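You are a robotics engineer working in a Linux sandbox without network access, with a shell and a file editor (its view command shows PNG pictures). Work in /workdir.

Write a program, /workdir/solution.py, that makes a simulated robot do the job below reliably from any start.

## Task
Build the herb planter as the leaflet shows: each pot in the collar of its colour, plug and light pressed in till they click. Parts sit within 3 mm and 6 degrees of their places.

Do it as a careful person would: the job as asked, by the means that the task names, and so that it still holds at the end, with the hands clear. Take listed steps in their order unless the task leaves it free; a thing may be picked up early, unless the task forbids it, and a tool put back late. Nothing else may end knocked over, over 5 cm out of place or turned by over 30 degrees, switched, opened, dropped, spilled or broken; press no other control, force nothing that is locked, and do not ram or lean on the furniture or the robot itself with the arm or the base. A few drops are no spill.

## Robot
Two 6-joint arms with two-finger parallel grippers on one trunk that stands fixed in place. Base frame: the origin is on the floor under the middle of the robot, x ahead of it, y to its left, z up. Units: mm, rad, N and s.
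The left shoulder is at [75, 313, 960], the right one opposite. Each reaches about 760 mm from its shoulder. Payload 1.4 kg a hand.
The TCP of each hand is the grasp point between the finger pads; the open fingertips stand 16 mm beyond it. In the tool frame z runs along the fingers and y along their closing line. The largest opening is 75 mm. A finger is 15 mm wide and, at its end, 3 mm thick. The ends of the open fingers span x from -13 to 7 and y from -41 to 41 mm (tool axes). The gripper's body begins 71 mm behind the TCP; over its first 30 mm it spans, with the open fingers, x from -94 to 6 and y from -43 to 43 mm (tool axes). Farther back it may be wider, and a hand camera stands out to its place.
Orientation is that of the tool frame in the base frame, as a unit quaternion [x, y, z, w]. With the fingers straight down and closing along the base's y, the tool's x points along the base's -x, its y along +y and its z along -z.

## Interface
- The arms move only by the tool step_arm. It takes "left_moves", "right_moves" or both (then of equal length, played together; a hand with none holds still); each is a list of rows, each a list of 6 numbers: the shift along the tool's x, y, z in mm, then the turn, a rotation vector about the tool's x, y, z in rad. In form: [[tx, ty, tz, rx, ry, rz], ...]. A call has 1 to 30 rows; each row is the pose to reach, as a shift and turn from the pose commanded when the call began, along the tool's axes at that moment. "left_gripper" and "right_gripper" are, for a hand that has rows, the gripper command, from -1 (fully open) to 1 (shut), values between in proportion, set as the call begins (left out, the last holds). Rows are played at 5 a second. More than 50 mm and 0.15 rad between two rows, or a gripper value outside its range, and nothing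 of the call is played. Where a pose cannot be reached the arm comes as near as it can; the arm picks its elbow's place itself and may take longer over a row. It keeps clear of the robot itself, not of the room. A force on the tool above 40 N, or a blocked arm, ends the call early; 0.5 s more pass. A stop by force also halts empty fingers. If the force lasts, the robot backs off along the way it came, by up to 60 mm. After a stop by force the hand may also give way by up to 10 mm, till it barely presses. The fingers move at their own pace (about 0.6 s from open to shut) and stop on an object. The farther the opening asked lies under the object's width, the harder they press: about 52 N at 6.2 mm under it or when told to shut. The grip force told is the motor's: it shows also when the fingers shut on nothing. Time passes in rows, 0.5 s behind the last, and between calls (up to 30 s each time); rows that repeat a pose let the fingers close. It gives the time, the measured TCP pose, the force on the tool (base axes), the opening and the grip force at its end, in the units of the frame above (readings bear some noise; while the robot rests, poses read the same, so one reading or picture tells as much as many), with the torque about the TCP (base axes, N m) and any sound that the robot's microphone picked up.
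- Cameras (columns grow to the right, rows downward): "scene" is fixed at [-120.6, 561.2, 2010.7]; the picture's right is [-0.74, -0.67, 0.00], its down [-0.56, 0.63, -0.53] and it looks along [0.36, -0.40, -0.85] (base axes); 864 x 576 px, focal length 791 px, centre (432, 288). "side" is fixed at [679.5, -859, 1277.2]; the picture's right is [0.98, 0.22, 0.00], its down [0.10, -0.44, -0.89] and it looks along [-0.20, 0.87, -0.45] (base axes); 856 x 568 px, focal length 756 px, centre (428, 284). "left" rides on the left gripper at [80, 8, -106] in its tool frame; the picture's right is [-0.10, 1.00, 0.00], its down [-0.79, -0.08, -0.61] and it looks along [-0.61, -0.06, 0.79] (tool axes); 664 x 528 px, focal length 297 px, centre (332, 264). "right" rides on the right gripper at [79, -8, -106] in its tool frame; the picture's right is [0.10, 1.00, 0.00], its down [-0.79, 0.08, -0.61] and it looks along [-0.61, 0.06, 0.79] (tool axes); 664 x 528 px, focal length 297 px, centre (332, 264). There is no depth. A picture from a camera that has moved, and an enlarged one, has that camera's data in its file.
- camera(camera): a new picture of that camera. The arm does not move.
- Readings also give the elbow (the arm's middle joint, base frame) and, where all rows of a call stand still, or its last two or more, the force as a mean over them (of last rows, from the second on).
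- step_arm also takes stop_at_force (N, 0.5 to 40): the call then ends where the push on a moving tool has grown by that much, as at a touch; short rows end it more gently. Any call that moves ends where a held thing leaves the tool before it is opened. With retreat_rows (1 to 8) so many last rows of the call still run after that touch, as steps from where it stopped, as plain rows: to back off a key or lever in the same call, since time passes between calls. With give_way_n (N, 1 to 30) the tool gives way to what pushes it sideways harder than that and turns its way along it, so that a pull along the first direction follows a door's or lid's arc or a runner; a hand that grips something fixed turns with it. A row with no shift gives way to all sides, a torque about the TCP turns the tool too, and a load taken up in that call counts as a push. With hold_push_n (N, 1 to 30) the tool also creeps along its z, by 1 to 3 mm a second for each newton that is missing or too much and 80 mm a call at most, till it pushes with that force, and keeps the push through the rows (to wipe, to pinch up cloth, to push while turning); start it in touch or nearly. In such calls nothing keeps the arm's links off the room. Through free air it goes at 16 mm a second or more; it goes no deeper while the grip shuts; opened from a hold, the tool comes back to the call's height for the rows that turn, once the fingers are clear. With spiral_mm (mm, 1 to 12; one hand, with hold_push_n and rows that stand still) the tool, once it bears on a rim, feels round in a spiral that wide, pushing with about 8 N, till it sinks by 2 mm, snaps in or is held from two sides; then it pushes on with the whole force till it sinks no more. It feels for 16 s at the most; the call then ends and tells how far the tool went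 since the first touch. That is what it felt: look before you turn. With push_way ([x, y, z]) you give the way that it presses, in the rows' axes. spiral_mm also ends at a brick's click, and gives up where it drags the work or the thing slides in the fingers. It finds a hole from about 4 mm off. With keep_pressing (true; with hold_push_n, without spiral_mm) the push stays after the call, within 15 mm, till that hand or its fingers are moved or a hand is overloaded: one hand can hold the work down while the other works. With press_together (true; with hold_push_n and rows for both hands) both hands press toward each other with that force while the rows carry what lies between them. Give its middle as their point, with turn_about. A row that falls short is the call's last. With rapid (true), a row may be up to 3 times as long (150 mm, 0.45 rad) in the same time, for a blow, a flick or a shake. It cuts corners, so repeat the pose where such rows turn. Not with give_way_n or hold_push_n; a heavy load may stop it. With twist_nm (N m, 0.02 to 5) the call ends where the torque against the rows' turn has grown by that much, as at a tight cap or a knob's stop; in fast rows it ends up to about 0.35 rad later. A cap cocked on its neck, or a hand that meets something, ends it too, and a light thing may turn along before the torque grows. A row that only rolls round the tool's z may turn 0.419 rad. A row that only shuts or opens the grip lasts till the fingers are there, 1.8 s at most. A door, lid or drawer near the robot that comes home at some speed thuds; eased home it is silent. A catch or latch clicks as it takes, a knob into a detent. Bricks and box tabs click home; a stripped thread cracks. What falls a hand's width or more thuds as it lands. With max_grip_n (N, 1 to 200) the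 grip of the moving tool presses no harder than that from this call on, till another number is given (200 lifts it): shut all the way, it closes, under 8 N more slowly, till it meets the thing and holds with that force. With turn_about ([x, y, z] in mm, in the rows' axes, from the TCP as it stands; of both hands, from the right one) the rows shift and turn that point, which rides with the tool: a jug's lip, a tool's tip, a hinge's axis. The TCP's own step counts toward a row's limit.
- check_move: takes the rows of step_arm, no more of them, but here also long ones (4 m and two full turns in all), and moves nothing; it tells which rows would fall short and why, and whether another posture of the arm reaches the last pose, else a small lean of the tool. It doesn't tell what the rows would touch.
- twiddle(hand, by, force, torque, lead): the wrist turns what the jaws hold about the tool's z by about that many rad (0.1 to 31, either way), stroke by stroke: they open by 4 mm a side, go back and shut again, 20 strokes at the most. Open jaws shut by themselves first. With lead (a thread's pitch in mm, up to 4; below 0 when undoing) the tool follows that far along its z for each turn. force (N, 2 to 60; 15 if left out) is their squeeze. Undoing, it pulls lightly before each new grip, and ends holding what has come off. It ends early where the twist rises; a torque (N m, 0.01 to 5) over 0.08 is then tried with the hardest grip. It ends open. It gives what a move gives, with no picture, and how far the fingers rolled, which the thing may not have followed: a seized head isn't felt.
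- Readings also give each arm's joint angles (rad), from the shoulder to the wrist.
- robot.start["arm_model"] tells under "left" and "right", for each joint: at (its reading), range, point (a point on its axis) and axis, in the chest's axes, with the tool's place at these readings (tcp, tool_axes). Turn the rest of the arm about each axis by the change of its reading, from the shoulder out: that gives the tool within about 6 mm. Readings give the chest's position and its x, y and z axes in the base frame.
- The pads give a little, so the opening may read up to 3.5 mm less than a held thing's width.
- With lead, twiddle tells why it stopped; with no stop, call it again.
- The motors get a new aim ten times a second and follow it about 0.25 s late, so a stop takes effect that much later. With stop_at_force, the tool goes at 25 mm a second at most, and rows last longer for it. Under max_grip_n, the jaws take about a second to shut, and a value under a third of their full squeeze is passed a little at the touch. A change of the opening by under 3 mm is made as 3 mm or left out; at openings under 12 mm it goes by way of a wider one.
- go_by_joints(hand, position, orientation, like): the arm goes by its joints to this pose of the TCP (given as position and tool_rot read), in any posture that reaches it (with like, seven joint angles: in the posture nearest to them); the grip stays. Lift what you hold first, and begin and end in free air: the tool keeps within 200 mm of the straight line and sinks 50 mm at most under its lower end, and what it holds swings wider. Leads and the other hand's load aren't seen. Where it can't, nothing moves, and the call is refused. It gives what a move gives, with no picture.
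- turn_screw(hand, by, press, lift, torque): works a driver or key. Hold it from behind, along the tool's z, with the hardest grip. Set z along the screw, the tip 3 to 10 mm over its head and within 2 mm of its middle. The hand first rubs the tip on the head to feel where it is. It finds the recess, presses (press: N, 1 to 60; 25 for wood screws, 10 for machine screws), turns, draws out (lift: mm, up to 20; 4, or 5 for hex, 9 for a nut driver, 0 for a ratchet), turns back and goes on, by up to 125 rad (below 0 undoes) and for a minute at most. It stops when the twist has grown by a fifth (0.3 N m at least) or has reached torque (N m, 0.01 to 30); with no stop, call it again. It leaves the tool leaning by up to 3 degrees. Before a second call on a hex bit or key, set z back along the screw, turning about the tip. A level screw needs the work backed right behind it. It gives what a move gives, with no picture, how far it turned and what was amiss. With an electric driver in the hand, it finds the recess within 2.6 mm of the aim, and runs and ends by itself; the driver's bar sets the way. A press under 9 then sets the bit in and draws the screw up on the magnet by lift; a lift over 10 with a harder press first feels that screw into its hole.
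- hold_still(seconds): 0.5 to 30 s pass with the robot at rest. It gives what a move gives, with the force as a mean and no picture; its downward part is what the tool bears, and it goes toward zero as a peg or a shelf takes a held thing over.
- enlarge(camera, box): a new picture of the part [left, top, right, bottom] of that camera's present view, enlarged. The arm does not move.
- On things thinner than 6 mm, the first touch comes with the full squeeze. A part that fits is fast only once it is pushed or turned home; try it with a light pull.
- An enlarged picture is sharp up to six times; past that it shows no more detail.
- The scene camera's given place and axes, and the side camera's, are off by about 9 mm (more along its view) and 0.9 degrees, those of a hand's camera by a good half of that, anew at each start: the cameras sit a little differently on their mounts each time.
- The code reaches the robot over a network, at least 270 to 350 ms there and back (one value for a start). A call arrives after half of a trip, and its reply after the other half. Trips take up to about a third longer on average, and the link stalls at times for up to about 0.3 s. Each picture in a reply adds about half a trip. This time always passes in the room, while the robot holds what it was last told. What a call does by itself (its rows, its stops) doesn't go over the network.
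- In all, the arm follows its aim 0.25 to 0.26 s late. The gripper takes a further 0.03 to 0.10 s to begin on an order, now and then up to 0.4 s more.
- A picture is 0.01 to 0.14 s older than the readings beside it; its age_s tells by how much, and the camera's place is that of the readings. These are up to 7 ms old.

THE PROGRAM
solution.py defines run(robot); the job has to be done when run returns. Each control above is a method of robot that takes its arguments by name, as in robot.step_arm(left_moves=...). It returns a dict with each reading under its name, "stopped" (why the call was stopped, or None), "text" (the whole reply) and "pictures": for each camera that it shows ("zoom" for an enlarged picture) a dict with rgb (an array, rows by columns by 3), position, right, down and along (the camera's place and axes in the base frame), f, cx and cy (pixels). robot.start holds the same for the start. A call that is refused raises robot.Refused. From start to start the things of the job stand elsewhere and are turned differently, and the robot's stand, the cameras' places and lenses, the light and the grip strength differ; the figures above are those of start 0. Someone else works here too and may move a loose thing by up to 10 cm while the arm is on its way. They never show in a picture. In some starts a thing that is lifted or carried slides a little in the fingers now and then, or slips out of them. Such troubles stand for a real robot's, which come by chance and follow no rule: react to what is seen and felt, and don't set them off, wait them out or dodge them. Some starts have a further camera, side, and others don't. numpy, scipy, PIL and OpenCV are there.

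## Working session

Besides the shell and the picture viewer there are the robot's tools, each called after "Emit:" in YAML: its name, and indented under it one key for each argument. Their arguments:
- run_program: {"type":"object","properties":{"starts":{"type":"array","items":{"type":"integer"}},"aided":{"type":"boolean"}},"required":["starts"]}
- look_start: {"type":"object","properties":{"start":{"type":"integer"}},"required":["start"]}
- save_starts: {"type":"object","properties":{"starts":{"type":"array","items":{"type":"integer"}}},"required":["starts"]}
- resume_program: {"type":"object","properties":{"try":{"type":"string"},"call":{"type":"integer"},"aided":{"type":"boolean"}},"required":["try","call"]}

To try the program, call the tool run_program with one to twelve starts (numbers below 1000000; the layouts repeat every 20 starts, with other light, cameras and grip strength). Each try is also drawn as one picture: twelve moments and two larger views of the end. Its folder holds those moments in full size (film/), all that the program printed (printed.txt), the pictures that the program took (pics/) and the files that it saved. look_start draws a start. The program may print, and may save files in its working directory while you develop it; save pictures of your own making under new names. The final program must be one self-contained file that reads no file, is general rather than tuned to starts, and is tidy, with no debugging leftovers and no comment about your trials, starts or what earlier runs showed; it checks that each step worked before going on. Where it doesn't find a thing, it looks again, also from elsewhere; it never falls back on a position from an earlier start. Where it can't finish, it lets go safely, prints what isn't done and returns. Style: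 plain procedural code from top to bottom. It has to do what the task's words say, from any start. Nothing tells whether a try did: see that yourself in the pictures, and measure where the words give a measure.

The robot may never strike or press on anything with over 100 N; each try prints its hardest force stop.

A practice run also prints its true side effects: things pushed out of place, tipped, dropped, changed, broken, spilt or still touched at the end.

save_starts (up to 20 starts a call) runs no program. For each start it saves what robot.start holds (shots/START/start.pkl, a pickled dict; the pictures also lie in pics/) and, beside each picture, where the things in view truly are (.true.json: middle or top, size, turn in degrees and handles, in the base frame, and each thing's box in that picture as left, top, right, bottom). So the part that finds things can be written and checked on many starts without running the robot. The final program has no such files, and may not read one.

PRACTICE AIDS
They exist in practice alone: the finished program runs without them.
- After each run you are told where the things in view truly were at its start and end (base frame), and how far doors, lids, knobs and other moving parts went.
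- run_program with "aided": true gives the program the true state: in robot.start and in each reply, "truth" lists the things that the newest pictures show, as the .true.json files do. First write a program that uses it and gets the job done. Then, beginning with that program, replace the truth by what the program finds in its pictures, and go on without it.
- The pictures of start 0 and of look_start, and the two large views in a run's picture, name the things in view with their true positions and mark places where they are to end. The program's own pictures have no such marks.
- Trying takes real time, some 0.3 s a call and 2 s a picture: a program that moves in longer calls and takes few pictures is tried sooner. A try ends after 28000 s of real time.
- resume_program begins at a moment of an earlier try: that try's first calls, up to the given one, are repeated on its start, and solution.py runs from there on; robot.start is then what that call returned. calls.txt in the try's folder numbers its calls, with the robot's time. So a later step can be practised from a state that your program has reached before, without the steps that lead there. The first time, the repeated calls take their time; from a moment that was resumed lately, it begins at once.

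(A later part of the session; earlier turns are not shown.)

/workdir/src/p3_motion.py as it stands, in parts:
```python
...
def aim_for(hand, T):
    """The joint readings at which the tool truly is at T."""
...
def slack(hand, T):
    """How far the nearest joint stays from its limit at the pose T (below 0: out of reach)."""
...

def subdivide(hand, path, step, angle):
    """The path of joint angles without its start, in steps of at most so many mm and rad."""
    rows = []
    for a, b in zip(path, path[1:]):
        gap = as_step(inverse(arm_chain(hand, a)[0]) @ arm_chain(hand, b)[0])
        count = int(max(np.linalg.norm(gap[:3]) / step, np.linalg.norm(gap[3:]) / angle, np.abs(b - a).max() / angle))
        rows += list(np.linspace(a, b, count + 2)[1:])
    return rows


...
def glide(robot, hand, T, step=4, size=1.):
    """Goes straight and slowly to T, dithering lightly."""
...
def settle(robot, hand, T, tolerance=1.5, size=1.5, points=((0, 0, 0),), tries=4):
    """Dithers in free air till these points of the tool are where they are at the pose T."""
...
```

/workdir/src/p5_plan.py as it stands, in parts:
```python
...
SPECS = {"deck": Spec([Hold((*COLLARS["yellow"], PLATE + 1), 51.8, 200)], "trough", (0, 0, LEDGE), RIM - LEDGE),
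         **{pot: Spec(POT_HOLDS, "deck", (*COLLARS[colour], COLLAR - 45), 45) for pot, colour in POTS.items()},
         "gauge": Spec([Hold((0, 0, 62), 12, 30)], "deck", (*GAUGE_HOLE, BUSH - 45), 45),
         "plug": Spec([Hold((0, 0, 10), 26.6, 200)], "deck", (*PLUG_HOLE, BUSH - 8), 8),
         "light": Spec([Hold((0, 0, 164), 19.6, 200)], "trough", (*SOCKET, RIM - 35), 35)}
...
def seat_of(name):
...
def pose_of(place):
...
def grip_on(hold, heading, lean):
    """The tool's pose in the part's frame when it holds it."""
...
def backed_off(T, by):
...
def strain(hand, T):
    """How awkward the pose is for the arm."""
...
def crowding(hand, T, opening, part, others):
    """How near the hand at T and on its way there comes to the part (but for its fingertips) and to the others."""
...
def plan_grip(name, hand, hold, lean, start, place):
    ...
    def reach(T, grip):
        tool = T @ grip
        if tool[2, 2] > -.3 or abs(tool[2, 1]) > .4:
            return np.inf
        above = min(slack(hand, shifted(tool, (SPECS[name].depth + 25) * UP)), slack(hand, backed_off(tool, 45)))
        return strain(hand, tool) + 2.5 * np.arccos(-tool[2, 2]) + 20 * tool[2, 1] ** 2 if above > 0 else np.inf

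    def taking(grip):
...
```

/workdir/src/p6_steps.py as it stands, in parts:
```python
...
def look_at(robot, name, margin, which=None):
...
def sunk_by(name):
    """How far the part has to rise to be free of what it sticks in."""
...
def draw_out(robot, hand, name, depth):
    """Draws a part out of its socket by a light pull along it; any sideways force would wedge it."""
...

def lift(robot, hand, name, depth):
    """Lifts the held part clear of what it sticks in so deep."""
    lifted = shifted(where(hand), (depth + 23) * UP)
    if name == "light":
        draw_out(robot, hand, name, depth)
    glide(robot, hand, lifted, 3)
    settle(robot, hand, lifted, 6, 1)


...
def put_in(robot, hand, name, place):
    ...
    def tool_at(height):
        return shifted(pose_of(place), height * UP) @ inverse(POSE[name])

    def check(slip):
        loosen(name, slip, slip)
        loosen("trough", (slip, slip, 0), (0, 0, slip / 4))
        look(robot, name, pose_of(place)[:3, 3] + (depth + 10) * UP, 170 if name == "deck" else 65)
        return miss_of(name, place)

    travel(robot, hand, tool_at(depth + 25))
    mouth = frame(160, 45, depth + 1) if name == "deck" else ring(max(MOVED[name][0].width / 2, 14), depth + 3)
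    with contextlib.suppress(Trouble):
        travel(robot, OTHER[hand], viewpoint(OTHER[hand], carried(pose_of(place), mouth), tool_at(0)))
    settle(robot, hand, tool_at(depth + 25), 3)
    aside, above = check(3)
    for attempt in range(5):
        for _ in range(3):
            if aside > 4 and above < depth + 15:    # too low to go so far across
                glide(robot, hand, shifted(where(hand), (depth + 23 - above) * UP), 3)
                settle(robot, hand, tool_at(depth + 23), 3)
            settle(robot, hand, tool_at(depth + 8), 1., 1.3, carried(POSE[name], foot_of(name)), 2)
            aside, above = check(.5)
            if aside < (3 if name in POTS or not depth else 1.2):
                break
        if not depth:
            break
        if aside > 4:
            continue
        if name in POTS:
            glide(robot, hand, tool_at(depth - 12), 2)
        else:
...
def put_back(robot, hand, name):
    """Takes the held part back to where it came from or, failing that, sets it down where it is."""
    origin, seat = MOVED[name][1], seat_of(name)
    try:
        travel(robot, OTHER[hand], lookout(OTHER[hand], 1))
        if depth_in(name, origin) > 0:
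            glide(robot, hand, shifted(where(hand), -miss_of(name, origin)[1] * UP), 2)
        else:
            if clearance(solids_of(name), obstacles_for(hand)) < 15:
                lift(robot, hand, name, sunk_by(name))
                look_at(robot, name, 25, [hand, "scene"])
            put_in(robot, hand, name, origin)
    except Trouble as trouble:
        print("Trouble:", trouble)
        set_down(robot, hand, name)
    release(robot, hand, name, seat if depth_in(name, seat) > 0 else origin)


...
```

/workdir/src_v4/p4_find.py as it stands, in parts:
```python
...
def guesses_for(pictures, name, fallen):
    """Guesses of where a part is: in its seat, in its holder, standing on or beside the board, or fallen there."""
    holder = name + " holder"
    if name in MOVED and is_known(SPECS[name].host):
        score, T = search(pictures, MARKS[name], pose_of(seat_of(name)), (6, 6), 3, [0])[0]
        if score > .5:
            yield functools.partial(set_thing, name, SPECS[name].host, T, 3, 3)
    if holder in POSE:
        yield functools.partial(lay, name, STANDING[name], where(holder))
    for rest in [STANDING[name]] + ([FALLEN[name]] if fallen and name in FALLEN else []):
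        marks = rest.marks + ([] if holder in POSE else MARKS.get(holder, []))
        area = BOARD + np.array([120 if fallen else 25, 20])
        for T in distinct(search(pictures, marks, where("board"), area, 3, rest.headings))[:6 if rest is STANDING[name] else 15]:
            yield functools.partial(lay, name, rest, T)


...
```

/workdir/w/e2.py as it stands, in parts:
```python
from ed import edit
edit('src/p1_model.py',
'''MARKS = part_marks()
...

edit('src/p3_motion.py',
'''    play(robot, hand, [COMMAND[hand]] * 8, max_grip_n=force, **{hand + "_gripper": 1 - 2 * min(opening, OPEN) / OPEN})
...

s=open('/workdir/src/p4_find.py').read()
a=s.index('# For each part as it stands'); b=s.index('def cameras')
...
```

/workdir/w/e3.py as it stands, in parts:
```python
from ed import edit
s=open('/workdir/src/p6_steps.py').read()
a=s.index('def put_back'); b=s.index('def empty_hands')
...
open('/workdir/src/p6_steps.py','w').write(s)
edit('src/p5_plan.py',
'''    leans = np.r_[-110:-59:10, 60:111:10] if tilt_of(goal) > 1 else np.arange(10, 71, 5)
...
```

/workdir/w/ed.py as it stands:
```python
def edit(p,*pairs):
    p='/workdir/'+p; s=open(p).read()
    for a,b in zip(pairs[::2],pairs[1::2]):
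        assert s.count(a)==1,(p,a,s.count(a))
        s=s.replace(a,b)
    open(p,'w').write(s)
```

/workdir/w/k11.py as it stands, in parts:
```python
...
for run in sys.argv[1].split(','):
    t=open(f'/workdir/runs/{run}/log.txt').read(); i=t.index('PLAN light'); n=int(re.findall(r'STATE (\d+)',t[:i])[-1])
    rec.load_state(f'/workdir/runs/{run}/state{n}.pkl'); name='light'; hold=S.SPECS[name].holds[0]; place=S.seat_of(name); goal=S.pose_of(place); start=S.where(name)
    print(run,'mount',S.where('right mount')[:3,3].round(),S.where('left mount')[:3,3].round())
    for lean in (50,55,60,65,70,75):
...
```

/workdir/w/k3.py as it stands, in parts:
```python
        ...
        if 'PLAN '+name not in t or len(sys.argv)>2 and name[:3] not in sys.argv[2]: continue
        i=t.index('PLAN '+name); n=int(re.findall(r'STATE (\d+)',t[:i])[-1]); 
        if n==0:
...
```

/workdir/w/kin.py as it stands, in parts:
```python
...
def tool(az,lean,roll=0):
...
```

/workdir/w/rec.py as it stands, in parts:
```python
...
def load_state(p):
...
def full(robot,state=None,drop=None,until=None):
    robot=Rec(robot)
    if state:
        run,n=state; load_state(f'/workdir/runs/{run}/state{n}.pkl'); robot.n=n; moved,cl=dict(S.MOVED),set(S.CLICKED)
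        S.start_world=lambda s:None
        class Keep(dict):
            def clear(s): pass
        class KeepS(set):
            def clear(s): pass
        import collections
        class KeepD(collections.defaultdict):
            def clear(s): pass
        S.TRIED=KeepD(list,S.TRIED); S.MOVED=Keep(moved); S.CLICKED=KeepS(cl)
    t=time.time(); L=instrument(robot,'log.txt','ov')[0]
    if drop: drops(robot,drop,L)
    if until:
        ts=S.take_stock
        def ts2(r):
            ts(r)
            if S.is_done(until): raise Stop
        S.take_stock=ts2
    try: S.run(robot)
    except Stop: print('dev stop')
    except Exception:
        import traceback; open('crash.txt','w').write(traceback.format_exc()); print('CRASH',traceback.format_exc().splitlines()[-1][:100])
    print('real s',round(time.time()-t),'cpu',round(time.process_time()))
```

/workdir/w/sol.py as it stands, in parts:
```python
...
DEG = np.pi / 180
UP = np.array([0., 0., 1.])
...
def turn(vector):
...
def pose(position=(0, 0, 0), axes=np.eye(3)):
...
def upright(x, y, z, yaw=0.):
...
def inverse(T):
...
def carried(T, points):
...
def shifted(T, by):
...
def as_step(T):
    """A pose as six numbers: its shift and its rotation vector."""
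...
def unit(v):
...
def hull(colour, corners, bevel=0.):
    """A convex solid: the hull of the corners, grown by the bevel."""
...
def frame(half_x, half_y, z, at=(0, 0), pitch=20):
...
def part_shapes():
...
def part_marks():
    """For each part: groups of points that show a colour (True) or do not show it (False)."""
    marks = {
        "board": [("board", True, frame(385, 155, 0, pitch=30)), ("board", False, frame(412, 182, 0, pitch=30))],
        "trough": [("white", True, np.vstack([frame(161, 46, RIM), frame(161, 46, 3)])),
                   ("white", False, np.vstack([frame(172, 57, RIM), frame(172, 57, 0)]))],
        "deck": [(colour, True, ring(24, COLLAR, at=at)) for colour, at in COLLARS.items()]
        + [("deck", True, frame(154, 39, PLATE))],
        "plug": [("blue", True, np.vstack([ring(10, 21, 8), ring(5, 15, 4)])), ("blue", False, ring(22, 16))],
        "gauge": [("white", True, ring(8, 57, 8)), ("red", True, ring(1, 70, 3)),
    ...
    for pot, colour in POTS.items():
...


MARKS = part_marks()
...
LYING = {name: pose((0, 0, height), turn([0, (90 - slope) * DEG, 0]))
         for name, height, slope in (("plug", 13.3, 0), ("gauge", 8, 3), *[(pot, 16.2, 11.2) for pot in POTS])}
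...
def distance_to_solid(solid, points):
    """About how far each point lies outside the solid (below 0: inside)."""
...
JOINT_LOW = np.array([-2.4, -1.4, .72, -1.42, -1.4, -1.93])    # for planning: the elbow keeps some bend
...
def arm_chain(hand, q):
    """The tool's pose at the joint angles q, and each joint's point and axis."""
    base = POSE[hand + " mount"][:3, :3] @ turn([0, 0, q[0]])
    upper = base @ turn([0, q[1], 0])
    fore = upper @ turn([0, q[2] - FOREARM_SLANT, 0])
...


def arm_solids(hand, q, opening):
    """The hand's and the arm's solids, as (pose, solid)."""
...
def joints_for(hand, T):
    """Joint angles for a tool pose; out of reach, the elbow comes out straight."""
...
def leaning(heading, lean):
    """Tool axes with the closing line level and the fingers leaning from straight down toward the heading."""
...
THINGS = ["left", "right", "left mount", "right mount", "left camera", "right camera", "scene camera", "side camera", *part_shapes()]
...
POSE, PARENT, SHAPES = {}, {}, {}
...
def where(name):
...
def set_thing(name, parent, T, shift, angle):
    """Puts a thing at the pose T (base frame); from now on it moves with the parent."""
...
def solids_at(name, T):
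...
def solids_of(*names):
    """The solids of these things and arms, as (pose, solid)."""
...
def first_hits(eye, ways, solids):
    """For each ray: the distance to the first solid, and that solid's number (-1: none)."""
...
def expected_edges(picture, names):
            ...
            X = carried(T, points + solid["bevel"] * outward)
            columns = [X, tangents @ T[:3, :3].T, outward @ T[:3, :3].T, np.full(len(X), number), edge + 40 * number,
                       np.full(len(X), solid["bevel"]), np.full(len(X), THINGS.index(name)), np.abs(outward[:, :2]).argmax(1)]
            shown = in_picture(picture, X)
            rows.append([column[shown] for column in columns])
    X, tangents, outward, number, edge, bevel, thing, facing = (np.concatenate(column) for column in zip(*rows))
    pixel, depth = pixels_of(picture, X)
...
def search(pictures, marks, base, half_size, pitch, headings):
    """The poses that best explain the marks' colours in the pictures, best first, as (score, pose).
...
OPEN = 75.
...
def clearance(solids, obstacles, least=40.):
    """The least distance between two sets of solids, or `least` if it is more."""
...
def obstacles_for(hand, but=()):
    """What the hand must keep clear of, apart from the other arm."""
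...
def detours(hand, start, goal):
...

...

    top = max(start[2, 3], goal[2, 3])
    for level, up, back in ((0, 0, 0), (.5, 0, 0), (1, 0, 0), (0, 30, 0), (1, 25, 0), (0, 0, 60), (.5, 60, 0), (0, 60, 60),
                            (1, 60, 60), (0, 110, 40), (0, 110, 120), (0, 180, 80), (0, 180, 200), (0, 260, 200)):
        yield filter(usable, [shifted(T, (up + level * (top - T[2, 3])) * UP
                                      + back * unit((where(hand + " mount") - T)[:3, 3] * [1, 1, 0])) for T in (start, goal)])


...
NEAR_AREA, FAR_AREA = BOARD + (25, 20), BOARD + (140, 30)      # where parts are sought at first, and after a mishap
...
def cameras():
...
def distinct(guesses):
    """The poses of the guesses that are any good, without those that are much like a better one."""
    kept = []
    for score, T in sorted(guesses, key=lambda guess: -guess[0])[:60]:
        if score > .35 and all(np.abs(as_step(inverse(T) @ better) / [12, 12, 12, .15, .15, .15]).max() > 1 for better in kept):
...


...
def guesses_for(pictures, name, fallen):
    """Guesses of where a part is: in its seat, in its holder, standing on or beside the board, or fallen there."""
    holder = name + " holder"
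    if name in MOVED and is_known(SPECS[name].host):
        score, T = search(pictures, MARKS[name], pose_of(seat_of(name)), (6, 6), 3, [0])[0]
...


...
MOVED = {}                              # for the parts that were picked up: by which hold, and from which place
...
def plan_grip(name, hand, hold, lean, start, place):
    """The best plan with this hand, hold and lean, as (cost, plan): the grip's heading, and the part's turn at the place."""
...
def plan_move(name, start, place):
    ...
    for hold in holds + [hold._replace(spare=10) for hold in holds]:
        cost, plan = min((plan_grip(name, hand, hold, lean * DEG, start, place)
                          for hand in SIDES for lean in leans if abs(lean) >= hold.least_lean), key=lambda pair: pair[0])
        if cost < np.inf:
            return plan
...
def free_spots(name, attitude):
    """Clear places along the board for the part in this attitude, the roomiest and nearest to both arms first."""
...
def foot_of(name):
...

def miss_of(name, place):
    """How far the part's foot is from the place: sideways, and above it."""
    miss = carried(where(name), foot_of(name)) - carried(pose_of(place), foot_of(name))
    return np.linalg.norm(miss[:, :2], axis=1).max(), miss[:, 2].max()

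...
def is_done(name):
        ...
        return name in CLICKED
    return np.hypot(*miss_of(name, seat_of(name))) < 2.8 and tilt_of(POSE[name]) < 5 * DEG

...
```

View /workdir/w/b.png

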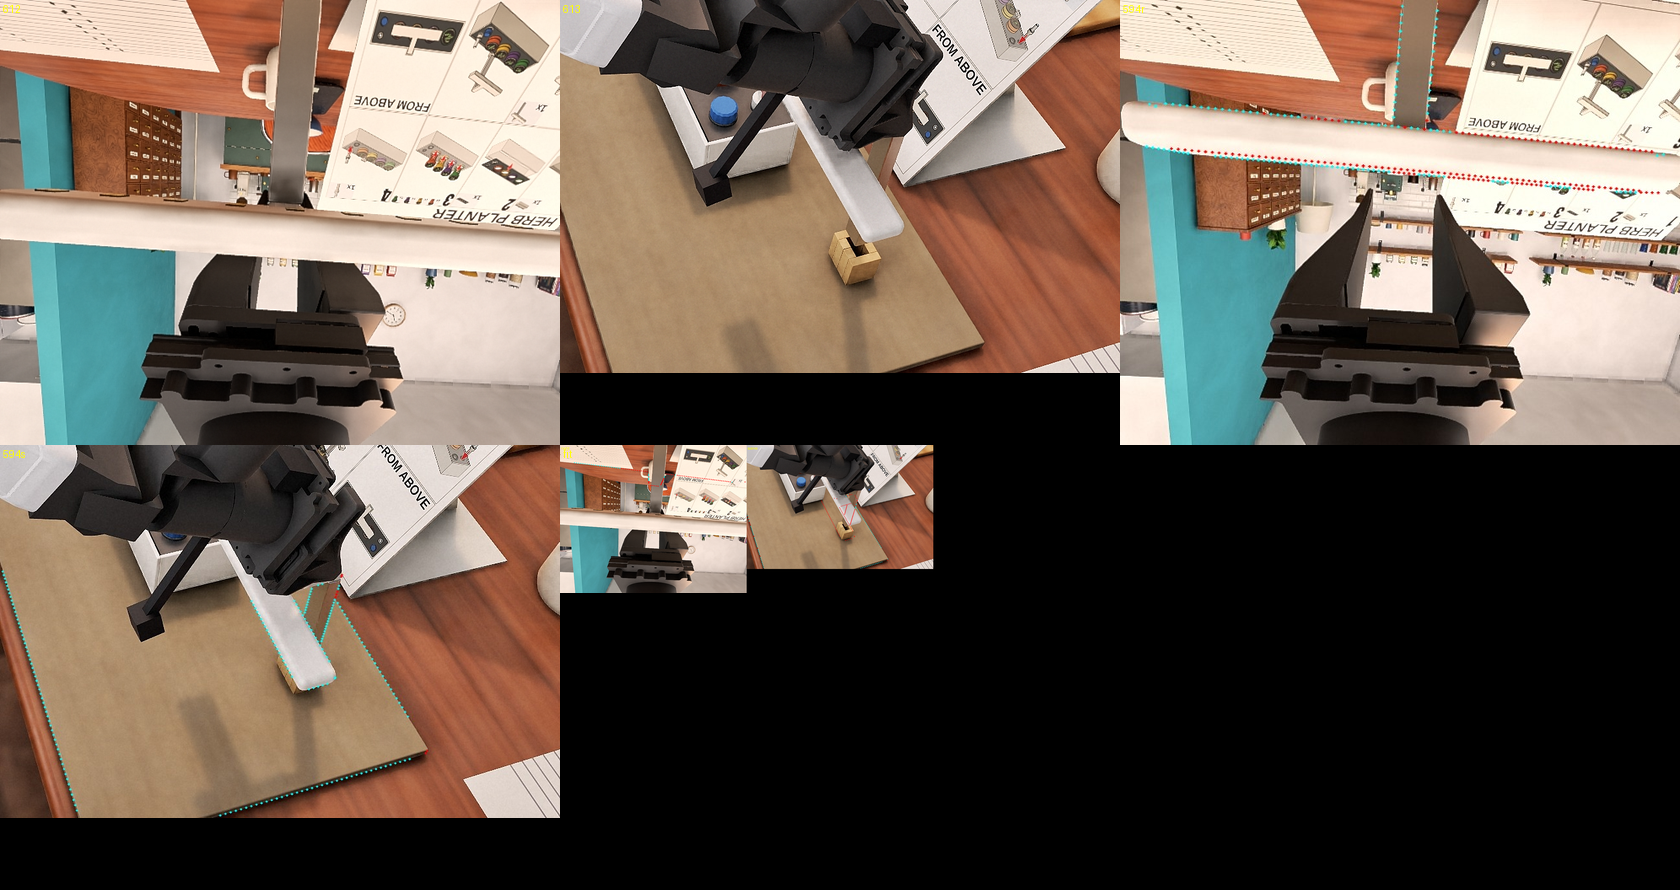

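```bash
cd /workdir/w; python - <<'E'
from ed import edit
edit('src/p5_plan.py','''        above = min(slack(hand, shifted(tool, (SPECS[name].depth + 25) * UP)), slack(hand, backed_off(tool, 45)))
        return strain(hand, tool) + 2.5 * np.arccos(-tool[2, 2]) + 20 * tool[2, 1] ** 2 if above > 0 else np.inf
''','''        if slack(hand, backed_off(tool, 45)) < 0:
            return np.inf
        worst = max(strain(hand, tool), strain(hand, shifted(tool, (SPECS[name].depth + 25) * UP)))
        return worst + 2.5 * np.arccos(-tool[2, 2]) + 20 * tool[2, 1] ** 2
''')
edit('src/p3_motion.py','''def subdivide(''','''def within_reach(hand, T, foot):
    """The tool's pose T, tipped about its load's foot toward the shoulder where the arm would be stretched out."""
    axis = unit(np.cross(UP, where(hand + " mount")[:3, 3] - foot))
    for angle in range(9):
        tipped = pose(foot, turn(axis * angle * DEG)) @ shifted(T, -foot)
        if aim_for(hand, tipped)[2] > JOINT_LOW[2]:
            break
    return tipped


def subdivide(''')
edit('src/p6_steps.py','''    lifted = shifted(where(hand), (depth + 23) * UP)
''','''    lifted = within_reach(hand, shifted(where(hand), (depth + 23) * UP), where(name)[:3, 3] + (depth + 23) * UP)
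''','''        return shifted(pose_of(place), height * UP) @ inverse(POSE[name])
''','''        T = shifted(pose_of(place), height * UP)
        return within_reach(hand, T @ inverse(POSE[name]), T[:3, 3])
''','''                glide(robot, hand, shifted(where(hand), (depth + 23 - above) * UP), 3)
                settle(robot, hand, tool_at(depth + 23), 3)
''','''                lift(robot, hand, name, depth - 5 - above)
                settle(robot, hand, tool_at(depth + 18), 3)
''','''    if name == "light":
        draw_out(robot, hand, name, depth)
''','''    if name == "light" and depth > 0:
        draw_out(robot, hand, name, depth)
''','else 1.2):','else 1.8):','''    lift(robot, hand, name, depth)
    look_at(robot, name, 25, [hand, "scene"])
''','''    lift(robot, hand, name, depth)
    look_at(robot, name, 25, cameras()[2:] if name == "light" else [hand, "scene"])
''','''                lift(robot, hand, name, sunk_by(name))
                look_at(robot, name, 25, [hand, "scene"])
''','''                with contextlib.suppress(Trouble):
                    lift(robot, hand, name, sunk_by(name))
''')
E
sh mk.sh; (python k3.py 045_start105,045_start106 > o0.txt 2>&1 & (python k10.py 0; python k10.py 1) > o1.txt 2>&1; wait); cat o0.txt o1.txt; grep -h PLAN ../runs/045_start105/log.txt ../runs/045_start106/log.txt | cut -d' ' -f3- 
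```

```text
tart105 deck left w52 | head 8 lean 25 | head -82 lean 25 to board 6s
tart105 parsley pot left w51 | head -30 lean 65 | head -37 lean 65 to deck 1s
tart105 chive pot right w51 | head -30 lean 40 | head 45 lean 40 to deck 1s
tart105 thyme pot left w51 | head 38 lean 45 | head -30 lean 45 to deck 1s
tart105 basil pot right w51 | head -52 lean 50 | head 45 lean 50 to deck 1s
tart105 gauge left w12 | head 1 lean 34 | head -37 lean 35 to board 5s
tart105 plug right w27 | head -2 lean 35 | head 0 lean 36 to deck 2s
tart105 light right w20 | head 0 lean 62 | head 0 lean 60 to trough 0s
tart106 deck left w52 | head 67 lean 45 | head -23 lean 45 to trough 1s
tart106 parsley pot left w51 | head -30 lean 60 | head -37 lean 60 to deck 1s
tart106 chive pot right w51 | head -30 lean 35 | head 45 lean 35 to deck 2s
tart106 thyme pot left w51 | head -38 lean 40 | head -30 lean 40 to deck 1s
tart106 basil pot right w51 | head -52 lean 45 | head 45 lean 45 to deck 1s
tart106 gauge left w12 | head 1 lean 34 | head -38 lean 35 to board 6s
tart106 plug right w27 | head -3 lean 35 | head -0 lean 35 to deck 2s
tart106 light right w20 | head -0 lean 62 | head -0 lean 60 to trough 0s
044_start92     parsley pot left w51 | head -51 lean 41 top 143 | head -90 lean 39 top 90 to board [442. -10. 775.] 7 s
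044_start92     parsley pot left w51 | head -53 lean 31 top 90 | head -52 lean 55 to deck [ 581. -140.  790.] 0 s
040_start74     parsley pot left w35 | head -31 lean 41 top -40 | head -90 lean 41 top -90 to board [444. -10. 778.] 2 s
040_start74     parsley pot right w51 | head 81 lean 34 top -90 | head 30 lean 45 to deck [ 582. -138.  793.] 1 s
deck left w52 | head 60 lean 45 | head -30 lean 45 to trough t 45
parsley pot left w51 | head -22 lean 60 | head -37 lean 60 to deck t 264
chive pot right w51 | head -15 lean 35 | head 45 lean 35 to deck t 483
thyme pot left w51 | head 30 lean 40 | head -37 lean 40 to deck t 677
basil pot right w51 | head -45 lean 45 | head 37 lean 45 to deck t 856
gauge left w12 | head 1 lean 34 | head -37 lean 35 to board t 1067
gauge right w12 | head 30 lean 35 | head 8 lean 36 to deck t 1225
plug right w27 | head -2 lean 35 | head 0 lean 36 to deck t 1471
light right w20 | head 0 lean 62 | head 0 lean 60 to trough t 1696
deck left w52 | head 59 lean 45 | head -30 lean 45 to trough t 56
parsley pot left w51 | head -15 lean 55 | head -37 lean 55 to deck t 567
chive pot right w51 | head -0 lean 30 | head 45 lean 30 to deck t 832
chive pot right w51 | head 15 lean 45 | head 52 lean 45 to deck t 881
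thyme pot left w51 | head -38 lean 40 | head -38 lean 40 to deck t 1078
basil pot right w51 | head -52 lean 45 | head 52 lean 45 to deck t 1298
gauge left w12 | head 1 lean 34 | head -38 lean 35 to board t 1521
gauge right w12 | head 36 lean 35 | head 7 lean 35 to deck t 1684
plug right w27 | head -3 lean 35 | head -0 lean 35 to deck t 1953
gauge right w12 | head -20 lean 33 | head 8 lean 35 to deck t 2267
light right w20 | head -0 lean 57 | head -0 lean 55 to trough t 2497
```

```bash
cd /workdir/w; python - <<'E'
from ed import edit
edit('src/p5_plan.py','''        worst = max(strain(hand, tool), strain(hand, shifted(tool, (SPECS[name].depth + 25) * UP)))
        return worst + 2.5''','''        awkward = (strain(hand, tool) + strain(hand, shifted(tool, (SPECS[name].depth + 25) * UP))) / 2
        return awkward + 2.5''')
E
sh mk.sh; python k3.py 045_start105,045_start106; grep -h "PLAN deck" ../runs/04*/log.txt ../runs/039*/log.txt | cut -d' ' -f3-17 | sort | uniq -c; cat > k12.py <<'E'
import rec,sol as S,numpy as np,re,sys
D=S.DEG
for run in sys.argv[1].split(','):
    t=open(f'/workdir/runs/{run}/log.txt').read(); i=t.index('PLAN deck'); n=int(re.findall(r'STATE (\d+)',t[i:])[0])
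    rec.load_state(f'/workdir/runs/{run}/state{n}.pkl'); S.set_thing('deck','board',S.where('board')@S.upright(-245,0,12,np.pi/2),1,1)
    name='deck'; hold=S.SPECS[name].holds[0]; place=S.seat_of(name); goal=S.pose_of(place); start=S.where(name)
    print(run,'mount',S.where('left mount')[:3,3].round())
    for lean in (35,40,45,50,55):
        o=''
        for hd in np.arange(45,91,7.5):
            g=S.grip_on(hold,hd*D,lean*D); h='left'
            sl=min(S.slack(h,T) for P in(start,goal) for T in (P@g,S.shifted(P@g,33*S.UP),S.backed_off(P@g,45)))
            o+=' %.0f: %.2f %.0f/%.0f'%(hd,sl,S.crowding(h,start@g,hold.width+18,S.solids_at(name,start),S.obstacles_for(h,[name])),S.crowding(h,goal@g,hold.width+7,S.solids_at(name,goal)+S.solids_of('trough'),S.obstacles_for(h,[name,'trough'])))
        print(lean,o)
E
python k12.py 045_start105,045_start106;  sh lg.sh 045_start106 600 650 130 | sed 's/ d[LR] .*//' | grep -i "gau\|STOCK\|PRESS\|PLAN"
```

```text
tart105 deck left w52 | head 8 lean 25 | head -82 lean 25 to board 6s
tart105 parsley pot left w51 | head 15 lean 60 | head -37 lean 60 to deck 1s
tart105 chive pot right w51 | head -22 lean 40 | head 52 lean 40 to deck 1s
tart105 thyme pot left w51 | head 38 lean 45 | head -30 lean 45 to deck 1s
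tart105 basil pot right w51 | head -52 lean 50 | head 45 lean 50 to deck 1s
tart105 gauge left w12 | head 1 lean 34 | head -37 lean 35 to board 5s
tart105 plug right w27 | head -2 lean 35 | head 0 lean 36 to deck 2s
tart105 light right w20 | head 0 lean 62 | head 0 lean 60 to trough 0s
tart106 deck left w52 | head 67 lean 45 | head -23 lean 45 to trough 1s
tart106 parsley pot left w51 | head 22 lean 60 | head -37 lean 60 to deck 1s
tart106 chive pot right w51 | head -30 lean 35 | head 45 lean 35 to deck 2s
tart106 thyme pot left w51 | head 30 lean 40 | head -38 lean 40 to deck 1s
tart106 basil pot right w51 | head -52 lean 45 | head 45 lean 45 to deck 1s
tart106 gauge left w12 | head 1 lean 34 | head -38 lean 35 to board 6s
tart106 plug right w27 | head -3 lean 35 | head -0 lean 35 to deck 2s
tart106 light right w20 | head -0 lean 62 | head -0 lean 60 to trough 0s
      1 deck left at -66 | head 30 lean 45 | head -60 lean 45 to
      2 deck left at -67 | head 22 lean 45 | head -68 lean 45 to
      1 deck left at -67 | head 22 lean 46 | head -68 lean 45 to
      1 deck left at -67 | head 22 lean 50 | head -67 lean 50 to
      1 deck left at -67 | head 23 lean 45 | head -67 lean 45 to
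      2 deck left w52 | head 15 lean 20 | head -75 lean 20 to board
      1 deck left w52 | head 15 lean 25 | head -75 lean 25 to board
      2 deck left w52 | head 15 lean 26 | head -75 lean 25 to board
      2 deck left w52 | head 22 lean 20 | head -68 lean 20 to board
      3 deck left w52 | head 22 lean 21 | head -68 lean 20 to board
      1 deck left w52 | head 23 lean 20 | head -67 lean 20 to board
      1 deck left w52 | head 30 lean 20 | head -60 lean 20 to board
      1 deck left w52 | head 59 lean 45 | head -30 lean 45 to trough
      1 deck left w52 | head 59 lean 45 | head -31 lean 45 to trough
      8 deck left w52 | head 60 lean 45 | head -30 lean 45 to trough
      1 deck left w52 | head 67 lean 45 | head -23 lean 45 to trough
      4 deck left w52 | head 7 lean 25 | head -83 lean 25 to board
      1 deck left w52 | head 7 lean 26 | head -83 lean 25 to board
      4 deck left w52 | head 8 lean 25 | head -82 lean 25 to board
      1 deck right w52 | head -0 lean 35 | head -0 lean 35 to trough
      1 deck right w52 | head 22 lean 25 | head 22 lean 25 to trough
      3 deck right w52 | head 22 lean 30 | head 22 lean 30 to trough
      1 deck right w52 | head 22 lean 30 | head 23 lean 30 to trough
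      1 deck right w52 | head 23 lean 30 | head 22 lean 30 to trough
      1 deck right w52 | head 29 lean 30 | head 29 lean 30 to trough
      8 deck right w52 | head 30 lean 30 | head 30 lean 30 to trough
      1 deck right w52 | head 30 lean 35 | head 29 lean 35 to trough
      1 deck right w52 | head 31 lean 30 | head 30 lean 30 to trough
      2 deck right w52 | head 37 lean 30 | head 37 lean 30 to trough
      1 deck right w52 | head 37 lean 35 | head 37 lean 35 to trough
      1 deck right w52 | head 37 lean 35 | head 38 lean 35 to trough
      1 deck right w52 | head 52 lean 35 | head 52 lean 35 to trough
      1 deck right w52 | head 8 lean 30 | head 7 lean 30 to trough
045_start105 mount [ 56. 297. 955.]
35  45: -0.46 3/3 52: -0.46 3/2 60: -0.46 4/2 68: -0.46 8/3 75: -0.46 inf/3 82: -0.46 inf/2 90: -0.46 inf/2
40  45: -0.46 inf/2 52: -0.46 7/2 60: -0.46 4/2 68: -0.46 7/2 75: -0.46 inf/2 82: -0.46 inf/2 90: -0.46 inf/2
45  45: 0.05 inf/2 52: 0.08 inf/2 60: 0.08 inf/2 68: -0.21 9/2 75: -0.46 inf/2 82: -0.46 inf/2 90: -0.49 inf/2
50  45: 0.30 inf/2 52: 0.33 inf/3 60: 0.21 inf/3 68: -0.32 inf/3 75: -0.46 inf/3 82: -0.46 inf/2 90: -0.55 inf/2
55  45: 0.48 inf/3 52: 0.49 inf/3 60: 0.21 inf/4 68: -0.46 inf/4 75: -0.46 inf/3 82: -0.52 7/3 90: -0.62 inf/2
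045_start106 mount [ 63. 294. 954.]
35  45: -0.47 4/2 52: -0.47 4/2 60: -0.47 4/2 68: -0.47 inf/2 75: -0.47 inf/2 82: -0.47 inf/2 90: -0.47 inf/2
40  45: -0.08 inf/2 52: -0.04 8/2 60: -0.05 4/2 68: -0.11 inf/2 75: -0.47 inf/2 82: -0.47 inf/2 90: -0.47 inf/2
45  45: 0.23 inf/2 52: 0.25 inf/2 60: 0.24 inf/2 68: 0.03 10/2 75: -0.47 inf/2 82: -0.47 inf/2 90: -0.47 inf/2
50  45: 0.43 inf/2 52: 0.45 inf/3 60: 0.33 inf/3 68: -0.02 inf/3 75: -0.47 inf/3 82: -0.47 inf/2 90: -0.51 inf/2
55  45: 0.52 inf/3 52: 0.48 inf/3 60: 0.33 inf/4 68: -0.09 inf/4 75: -0.47 inf/3 82: -0.48 inf/3 90: -0.58 inf/2
[620] PRESSED {'plug'}
[634] STOCK done: ['deck', 'parsl', 'chive', 'thyme', 'basil', 'plug']
[634] PLAN gauge right w12 | head -20 lean 33 | head 8 lean 35 to deck t 2267
[639] fit risc dec:90/91/0 gau:69/111/0 off [-1.4 -2. -1.2 -2.7 -0.1 -30.]
[644] fit risc dec:89/90/0 gau:54/96/0 off [-1.4 -2. -1.3 -2.7 -0.1 -30.]
[649] fit ri dec:29/29/0 gau:46/73/0 off [-1.3 -1.9 -1.3 -2.6 -0.1 -30.]
```

```bash
cd /workdir/w; python - <<'E'
from ed import edit
edit('src/p6_steps.py','''def miss_of(name, place):
    """How far the part's foot is from the place: sideways, and above it."""
    miss = carried(where(name), foot_of(name)) - carried(pose_of(place), foot_of(name))
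''','''def miss_of(name, place, height=0):
    """How far the part, at this height over its foot, is from the place: sideways, and above it."""
    points = foot_of(name) + height * UP
    miss = carried(where(name), points) - carried(pose_of(place), points)
''','''np.hypot(*miss_of(name, seat_of(name))) < 2.8''','''np.hypot(*miss_of(name, seat_of(name), SPECS[name].depth)) < 2.8''')
E
sh mk.sh; awk 'length>120{print FILENAME":"FNR": "length}' ../src/*.py | wc -l; awk 'length>120{print FILENAME":"FNR": "$0}' ../src/*.py | sed 's#../src/##'; python -m pyflakes sol.py 2>&1 | head; python - <<'E'
import re,collections
s=open('sol.py').read()
import ast
t=ast.parse(s); names=[]
for n in t.body:
    if isinstance(n,(ast.FunctionDef,ast.ClassDef)): names.append(n.name)
    elif isinstance(n,ast.Assign):
        for x in ast.walk(n.targets[0]):
            if isinstance(x,ast.Name): names.append(x.id)
c=collections.Counter(x.id for x in ast.walk(t) if isinstance(x,ast.Name) and isinstance(x.ctx,ast.Load))
print([n for n in names if not c[n]])
E
```

```text
26
p1_model.py:187:                   ("white", False, np.array([p for p in frame(104, 26, 176, (0, -60.6), 12) if abs(p[0]) > 19 or p[1] < -60])),
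p1_model.py:284:     points = np.cumsum([POSE[hand + " mount"][:3, 3], base[:, 0] * SHOULDER_OUT, upper[:, 2] * UPPER_ARM, fore[:, 2] * FOREARM,
p2_world.py:5: THINGS = ["left", "right", "left mount", "right mount", "left camera", "right camera", "scene camera", "side camera", *part_shapes()]
p2_world.py:116:         set_thing(hand + " mount", None, pose(np.r_[points[0, :2], points[1, 2]] + start["chest position"]), 12, (.4, 1, 0))
p2_world.py:215:                        np.full(len(X), solid["bevel"]), np.full(len(X), THINGS.index(name)), np.abs(outward[:, :2]).argmax(1)]
p2_world.py:227:     keep = ((hit[0] == number) & (inner != outer) & ~np.isin(outer, ["robot", "finger"]) & (np.abs(t[0] - far) < 25 + 5 * bevel)
p2_world.py:229:     keep &= ~(((inner == "white") | (outer == "white")) & (np.abs(t[1] - far) < 4 + 4 * bevel) & (inner != "glass"))   # in a contact's shade
p2_world.py:230:     table = dict(X=X, pixel=pixel, normal=normal, scale=scale, edge=edge, thing=thing, facing=facing, inner=inner, outer=outer)
p2_world.py:367:     far = cv2.resize(np.float32(np.minimum(far, 9999)).reshape(shown.shape), (width, height), interpolation=cv2.INTER_NEAREST)
p2_world.py:402:             found.append((score[i, j] ** (1 / len(marks)), base @ upright((i - nx) * pitch, (j - ny) * pitch, 0, heading)))
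p3_motion.py:8: BEHIND_BOARD = hull("robot", [(x, y, z) for x in (-260, 260) for y, z in ((172, -20), (330, 260), (500, 260), (500, -20))])
p3_motion.py:122:     solids, obstacles = list(itertools.compress(solids, close.any(1))), list(itertools.compress(obstacles, close.any(0)))
p3_motion.py:128:                 least = min(least, distance_to_solid(solid, carried(inverse(T), near)).min() - solid["bevel"] * ("zs" in solid))
p3_motion.py:151:     for level, up, back in ((0, 0, 0), (.5, 0, 0), (1, 0, 0), (0, 30, 0), (1, 25, 0), (0, 0, 60), (.5, 60, 0), (0, 60, 60),
p3_motion.py:154:                                       + back * unit((where(hand + " mount") - T)[:3, 3] * [1, 1, 0])) for T in (start, goal)])
p4_find.py:76:         if score > .35 and all(np.abs(as_step(inverse(T) @ better) / [12, 12, 12, .15, .15, .15]).max() > 1 for better in kept):
p4_find.py:82:     """Poses of a round part, in any attitude and at any height, that match the patches of its colour, as (score, pose)."""
p4_find.py:89:     patches = [found for z in (8, 30, 55, 85) for found in search(pictures, marks, shifted(where("board"), z * UP), FAR_AREA, 4, [0])]
p4_find.py:121:         for T in distinct(search(pictures, marks, where("board"), FAR_AREA if fallen else NEAR_AREA, 3, rest.headings))[:6]:
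p5_plan.py:74:     """The best plan with this hand, hold and lean, as (cost, plan): the grip's heading, and the part's turn at the place."""
p5_plan.py:113:                           for hand in SIDES for lean in leans if abs(lean) >= hold.least_lean), key=lambda pair: pair[0])
p5_plan.py:149:         lying = [place for heading in headings for place in free_spots(name, upright(0, 0, 0, heading) @ LYING[name])[:6]]
p5_plan.py:162:     for heading, drop, far in itertools.product(np.arange(-110, 111, 10) * DEG, np.array([25, 35, 45, 55]) * DEG, (220, 280, 350)):
p5_plan.py:168:         eye, solids = carried(option[0], POSE[hand + " camera"][:3, 3]), arm_solids(hand, joints_for(hand, option[0]), OPEN)
p5_plan.py:170:         return 1.4 + 15 * hidden.mean() if min(clearance(solids, obstacles), clearance(solids, busy, 60) - 25) > 25 else np.inf
p6_steps.py:61:     return next((up for up in range(0, 60, 2) if clearance(solids_at(name, shifted(where(name), (up + 3) * UP)), others, 2) > 1), 0)
python3.13: No module named pyflakes
['run']
```

```bash
cd /workdir/w; cp sol.py sol_before_tidy.py; python - <<'E'
from ed import edit
edit('src/p1_model.py',
'''                  ("white", False, np.array([p for p in frame(104, 26, 176, (0, -60.6), 12) if abs(p[0]) > 19 or p[1] < -60])),
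                  ("white", False, np.array([p for p in frame(19, 24, 176, (0, -8), 8) if p[1] > -30]))],
''','''                  ("white", False, round_bar[(np.abs(round_bar[:, 0]) > 19) | (round_bar[:, 1] < -60)]),
                  ("white", False, round_arm[round_arm[:, 1] > -30])],
''','''or do not show it (False)."""
''','''or do not show it (False)."""
    round_bar, round_arm = frame(104, 26, 176, (0, -60.6), 12), frame(19, 24, 176, (0, -8), 8)
''','''    base = POSE[hand + " mount"][:3, :3] @ turn([0, 0, q[0]])
''','''    mount = POSE[hand + " mount"]
    base = mount[:3, :3] @ turn([0, 0, q[0]])
''','''np.cumsum([POSE[hand + " mount"][:3, 3], base''','''np.cumsum([mount[:3, 3], base''')
edit('src/p2_world.py',
'''THINGS = ["left", "right", "left mount", "right mount", "left camera", "right camera", "scene camera", "side camera", *part_shapes()]
''','''THINGS = ["left", "right", "left mount", "right mount", "left camera", "right camera", "scene camera", "side camera",
          *part_shapes()]
''','''        set_thing(hand + " mount", None, pose(np.r_[points[0, :2], points[1, 2]] + start["chest position"]), 12, (.4, 1, 0))
''','''        shoulder = np.r_[points[0, :2], points[1, 2]] + start["chest position"]
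        set_thing(hand + " mount", None, pose(shoulder), 12, (.4, 1, 0))
''','''            columns = [X, tangents @ T[:3, :3].T, outward @ T[:3, :3].T, np.full(len(X), number), edge + 40 * number,
                       np.full(len(X), solid["bevel"]), np.full(len(X), THINGS.index(name)), np.abs(outward[:, :2]).argmax(1)]
''','''            columns = [X, tangents @ T[:3, :3].T, outward @ T[:3, :3].T, np.abs(outward[:, :2]).argmax(1),
                       edge + 40 * number, *[np.full(len(X), v) for v in (number, solid["bevel"], THINGS.index(name))]]
''','X, tangents, outward, number, edge, bevel, thing, facing = (','X, tangents, outward, facing, edge, number, bevel, thing = (',
'''    keep = ((hit[0] == number) & (inner != outer) & ~np.isin(outer, ["robot", "finger"]) & (np.abs(t[0] - far) < 25 + 5 * bevel)
            & (t[2] > far - 2 - 4 * bevel) & (t[1] > far - 6 - 4 * bevel) & (inner != "dark"))
    keep &= ~(((inner == "white") | (outer == "white")) & (np.abs(t[1] - far) < 4 + 4 * bevel) & (inner != "glass"))   # in a contact's shade
    table = dict(X=X, pixel=pixel, normal=normal, scale=scale, edge=edge, thing=thing, facing=facing, inner=inner, outer=outer)
    return {key: value[keep] for key, value in table.items()}
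''','''    unhidden = ((hit[0] == number) & (np.abs(t[0] - far) < 25 + 5 * bevel)
                & (t[1] > far - 6 - 4 * bevel) & (t[2] > far - 2 - 4 * bevel))
    telling = (inner != outer) & (inner != "dark") & ~np.isin(outer, ["robot", "finger"])
    shaded = ((inner == "white") | (outer == "white")) & (inner != "glass") & (np.abs(t[1] - far) < 4 + 4 * bevel)
    table = dict(X=X, pixel=pixel, normal=normal, scale=scale, edge=edge, thing=thing, facing=facing,
                 inner=inner, outer=outer)
    return {key: value[unhidden & telling & ~shaded] for key, value in table.items()}
''','''    far = cv2.resize(np.float32(np.minimum(far, 9999)).reshape(shown.shape), (width, height), interpolation=cv2.INTER_NEAREST)
''','''    far = np.float32(np.minimum(far, 9999)).reshape(shown.shape)
    far = cv2.resize(far, (width, height), interpolation=cv2.INTER_NEAREST)
''','''            found.append((score[i, j] ** (1 / len(marks)), base @ upright((i - nx) * pitch, (j - ny) * pitch, 0, heading)))
''','''            T = base @ upright((i - nx) * pitch, (j - ny) * pitch, 0, heading)
            found.append((score[i, j] ** (1 / len(marks)), T))
''')
edit('src/p3_motion.py',
'''BEHIND_BOARD = hull("robot", [(x, y, z) for x in (-260, 260) for y, z in ((172, -20), (330, 260), (500, 260), (500, -20))])
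''','''BEHIND_BOARD = hull("robot", [(x, y, z) for x in (-260, 260)       # the room that is left to the leaflet on its stand
                              for y, z in ((172, -20), (330, 260), (500, 260), (500, -20))])
''','''    solids, obstacles = list(itertools.compress(solids, close.any(1))), list(itertools.compress(obstacles, close.any(0)))
''','''    solids = list(itertools.compress(solids, close.any(1)))
    obstacles = list(itertools.compress(obstacles, close.any(0)))
''','''                least = min(least, distance_to_solid(solid, carried(inverse(T), near)).min() - solid["bevel"] * ("zs" in solid))
''','''                gap = distance_to_solid(solid, carried(inverse(T), near)).min()
                least = min(least, gap - solid["bevel"] * ("zs" in solid))
''','''    top = max(start[2, 3], goal[2, 3])
    for level, up, back in ((0, 0, 0), (.5, 0, 0), (1, 0, 0), (0, 30, 0), (1, 25, 0), (0, 0, 60), (.5, 60, 0), (0, 60, 60),
                            (1, 60, 60), (0, 110, 40), (0, 110, 120), (0, 180, 80), (0, 180, 200), (0, 260, 200)):
        yield filter(usable, [shifted(T, (up + level * (top - T[2, 3])) * UP
                                      + back * unit((where(hand + " mount") - T)[:3, 3] * [1, 1, 0])) for T in (start, goal)])
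''','''    def via(T, level, up, back):
        homeward = unit((where(hand + " mount") - T)[:3, 3] * [1, 1, 0])
        return shifted(T, (up + level * (max(start[2, 3], goal[2, 3]) - T[2, 3])) * UP + back * homeward)

    for way in ((0, 0, 0), (.5, 0, 0), (1, 0, 0), (0, 30, 0), (1, 25, 0), (0, 0, 60), (.5, 60, 0), (0, 60, 60),
                (1, 60, 60), (0, 110, 40), (0, 110, 120), (0, 180, 80), (0, 180, 200), (0, 260, 200)):
        yield filter(usable, [via(start, *way), via(goal, *way)])
''')
edit('src/p4_find.py',
'''    kept = []
''','''    kept, alike = [], [12, 12, 12, .15, .15, .15]
''','np.abs(as_step(inverse(T) @ better) / [12, 12, 12, .15, .15, .15]).max() > 1','(np.abs(as_step(inverse(T) @ better)) > alike).any()',
'''"""Poses of a round part, in any attitude and at any height, that match the patches of its colour, as (score, pose)."""''',
'''"""Poses of a round part, in any attitude and at any height, that match patches of its colour: (score, pose)."""''',
'''    patches = [found for z in (8, 30, 55, 85) for found in search(pictures, marks, shifted(where("board"), z * UP), FAR_AREA, 4, [0])]
''','''    patches = [found for z in (8, 30, 55, 85)
               for found in search(pictures, marks, shifted(where("board"), z * UP), FAR_AREA, 4, [0])]
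''','''    holder = name + " holder"
    if name in MOVED''','''    holder, area = name + " holder", FAR_AREA if fallen else NEAR_AREA
    if name in MOVED''','where("board"), FAR_AREA if fallen else NEAR_AREA, 3,','where("board"), area, 3,')
edit('src/p5_plan.py',
'''"""The best plan with this hand, hold and lean, as (cost, plan): the grip's heading, and the part's turn at the place."""''',
'''"""Chooses the grip's heading and the part's turn at the place for this hand, hold and lean: (cost, plan)."""''',
'''        cost, plan = min((plan_grip(name, hand, hold, lean * DEG, start, place)
                          for hand in SIDES for lean in leans if abs(lean) >= hold.least_lean), key=lambda pair: pair[0])
''','''        plans = [plan_grip(name, hand, hold, lean * DEG, start, place)
                 for hand in SIDES for lean in leans if abs(lean) >= hold.least_lean]
        cost, plan = min(plans, key=lambda pair: pair[0])
''','''        lying = [place for heading in headings for place in free_spots(name, upright(0, 0, 0, heading) @ LYING[name])[:6]]
''','''        lying = [place for heading in headings
                 for place in free_spots(name, upright(0, 0, 0, heading) @ LYING[name])[:6]]
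''','''    for heading, drop, far in itertools.product(np.arange(-110, 111, 10) * DEG, np.array([25, 35, 45, 55]) * DEG, (220, 280, 350)):
        axes, way = leaning(heading, 75 * DEG - drop), leaning(heading, 90 * DEG - drop)[:, 2]
''','''    for heading, drop, far in itertools.product(range(-110, 111, 10), (25, 35, 45, 55), (220, 280, 350)):
        axes, way = leaning(heading * DEG, (75 - drop) * DEG), leaning(heading * DEG, (90 - drop) * DEG)[:, 2]
''','''        eye, solids = carried(option[0], POSE[hand + " camera"][:3, 3]), arm_solids(hand, joints_for(hand, option[0]), OPEN)
        hidden = first_hits(eye, unit(points - eye), busy + obstacles)[0] < np.linalg.norm(points - eye, axis=1) - 4
        return 1.4 + 15 * hidden.mean() if min(clearance(solids, obstacles), clearance(solids, busy, 60) - 25) > 25 else np.inf
''','''        solids = arm_solids(hand, joints_for(hand, option[0]), OPEN)
        if clearance(solids, obstacles) <= 25 or clearance(solids, busy, 60) <= 50:
            return np.inf
        eye = carried(option[0], POSE[hand + " camera"][:3, 3])
        hidden = first_hits(eye, unit(points - eye), busy + obstacles)[0] < np.linalg.norm(points - eye, axis=1) - 4
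        return 1.4 + 15 * hidden.mean()
''')
edit('src/p6_steps.py','''    return next((up for up in range(0, 60, 2) if clearance(solids_at(name, shifted(where(name), (up + 3) * UP)), others, 2) > 1), 0)
''','''    for up in range(0, 60, 2):
        if clearance(solids_at(name, shifted(where(name), (up + 3) * UP)), others, 2) > 1:
            return up
    return 0
''')
E
sh mk.sh; awk 'length>120{print FILENAME":"FNR": "$0}' ../src/*.py; python r6.py 028_start0 | tail -2;  python k3.py 045_start106 lig,par; python - <<'E'
import sol as S, sol_before_tidy as B, numpy as np
print(all(np.array_equal(a[2],b[2]) for k in S.MARKS for a,b in zip(S.MARKS[k],B.MARKS[k])))
E
python t1.py 044_start106 705
```

```text
start0 s tro:1 dec:3 bas:3 chi:3 thy:5 par:3 plu:3 gau:5 lig:2
   0 5 tro:2/81 dec:3/52 bas:2/83 chi:3/83 thy:4/72 par:3/70 plu:2/85 gau:4/68 lig:1/73
tart106 parsley pot left w51 | head 22 lean 60 | head -37 lean 60 to deck 1s
tart106 light right w20 | head -0 lean 62 | head -0 lean 60 to trough 0s
True
[ 33. 209.   0.] [11.1 27.5 28.4  5.2 -0.1 -0.4]
[ 33. 203.   0.] [13.3 27.  28.9  4.5  0.2  0.4]
[ 89. 195.   0.] [ 6.4  3.5 26.6 -8.5 -5.7  2.5]
[ 39. 222.   3.] [ 9.9 47.5 27.2 11.3 -1.3 -0.8]
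[141. 161.   0.] [ 10.7 -13.2  29.4 -11.8   1.6  -1. ]
```

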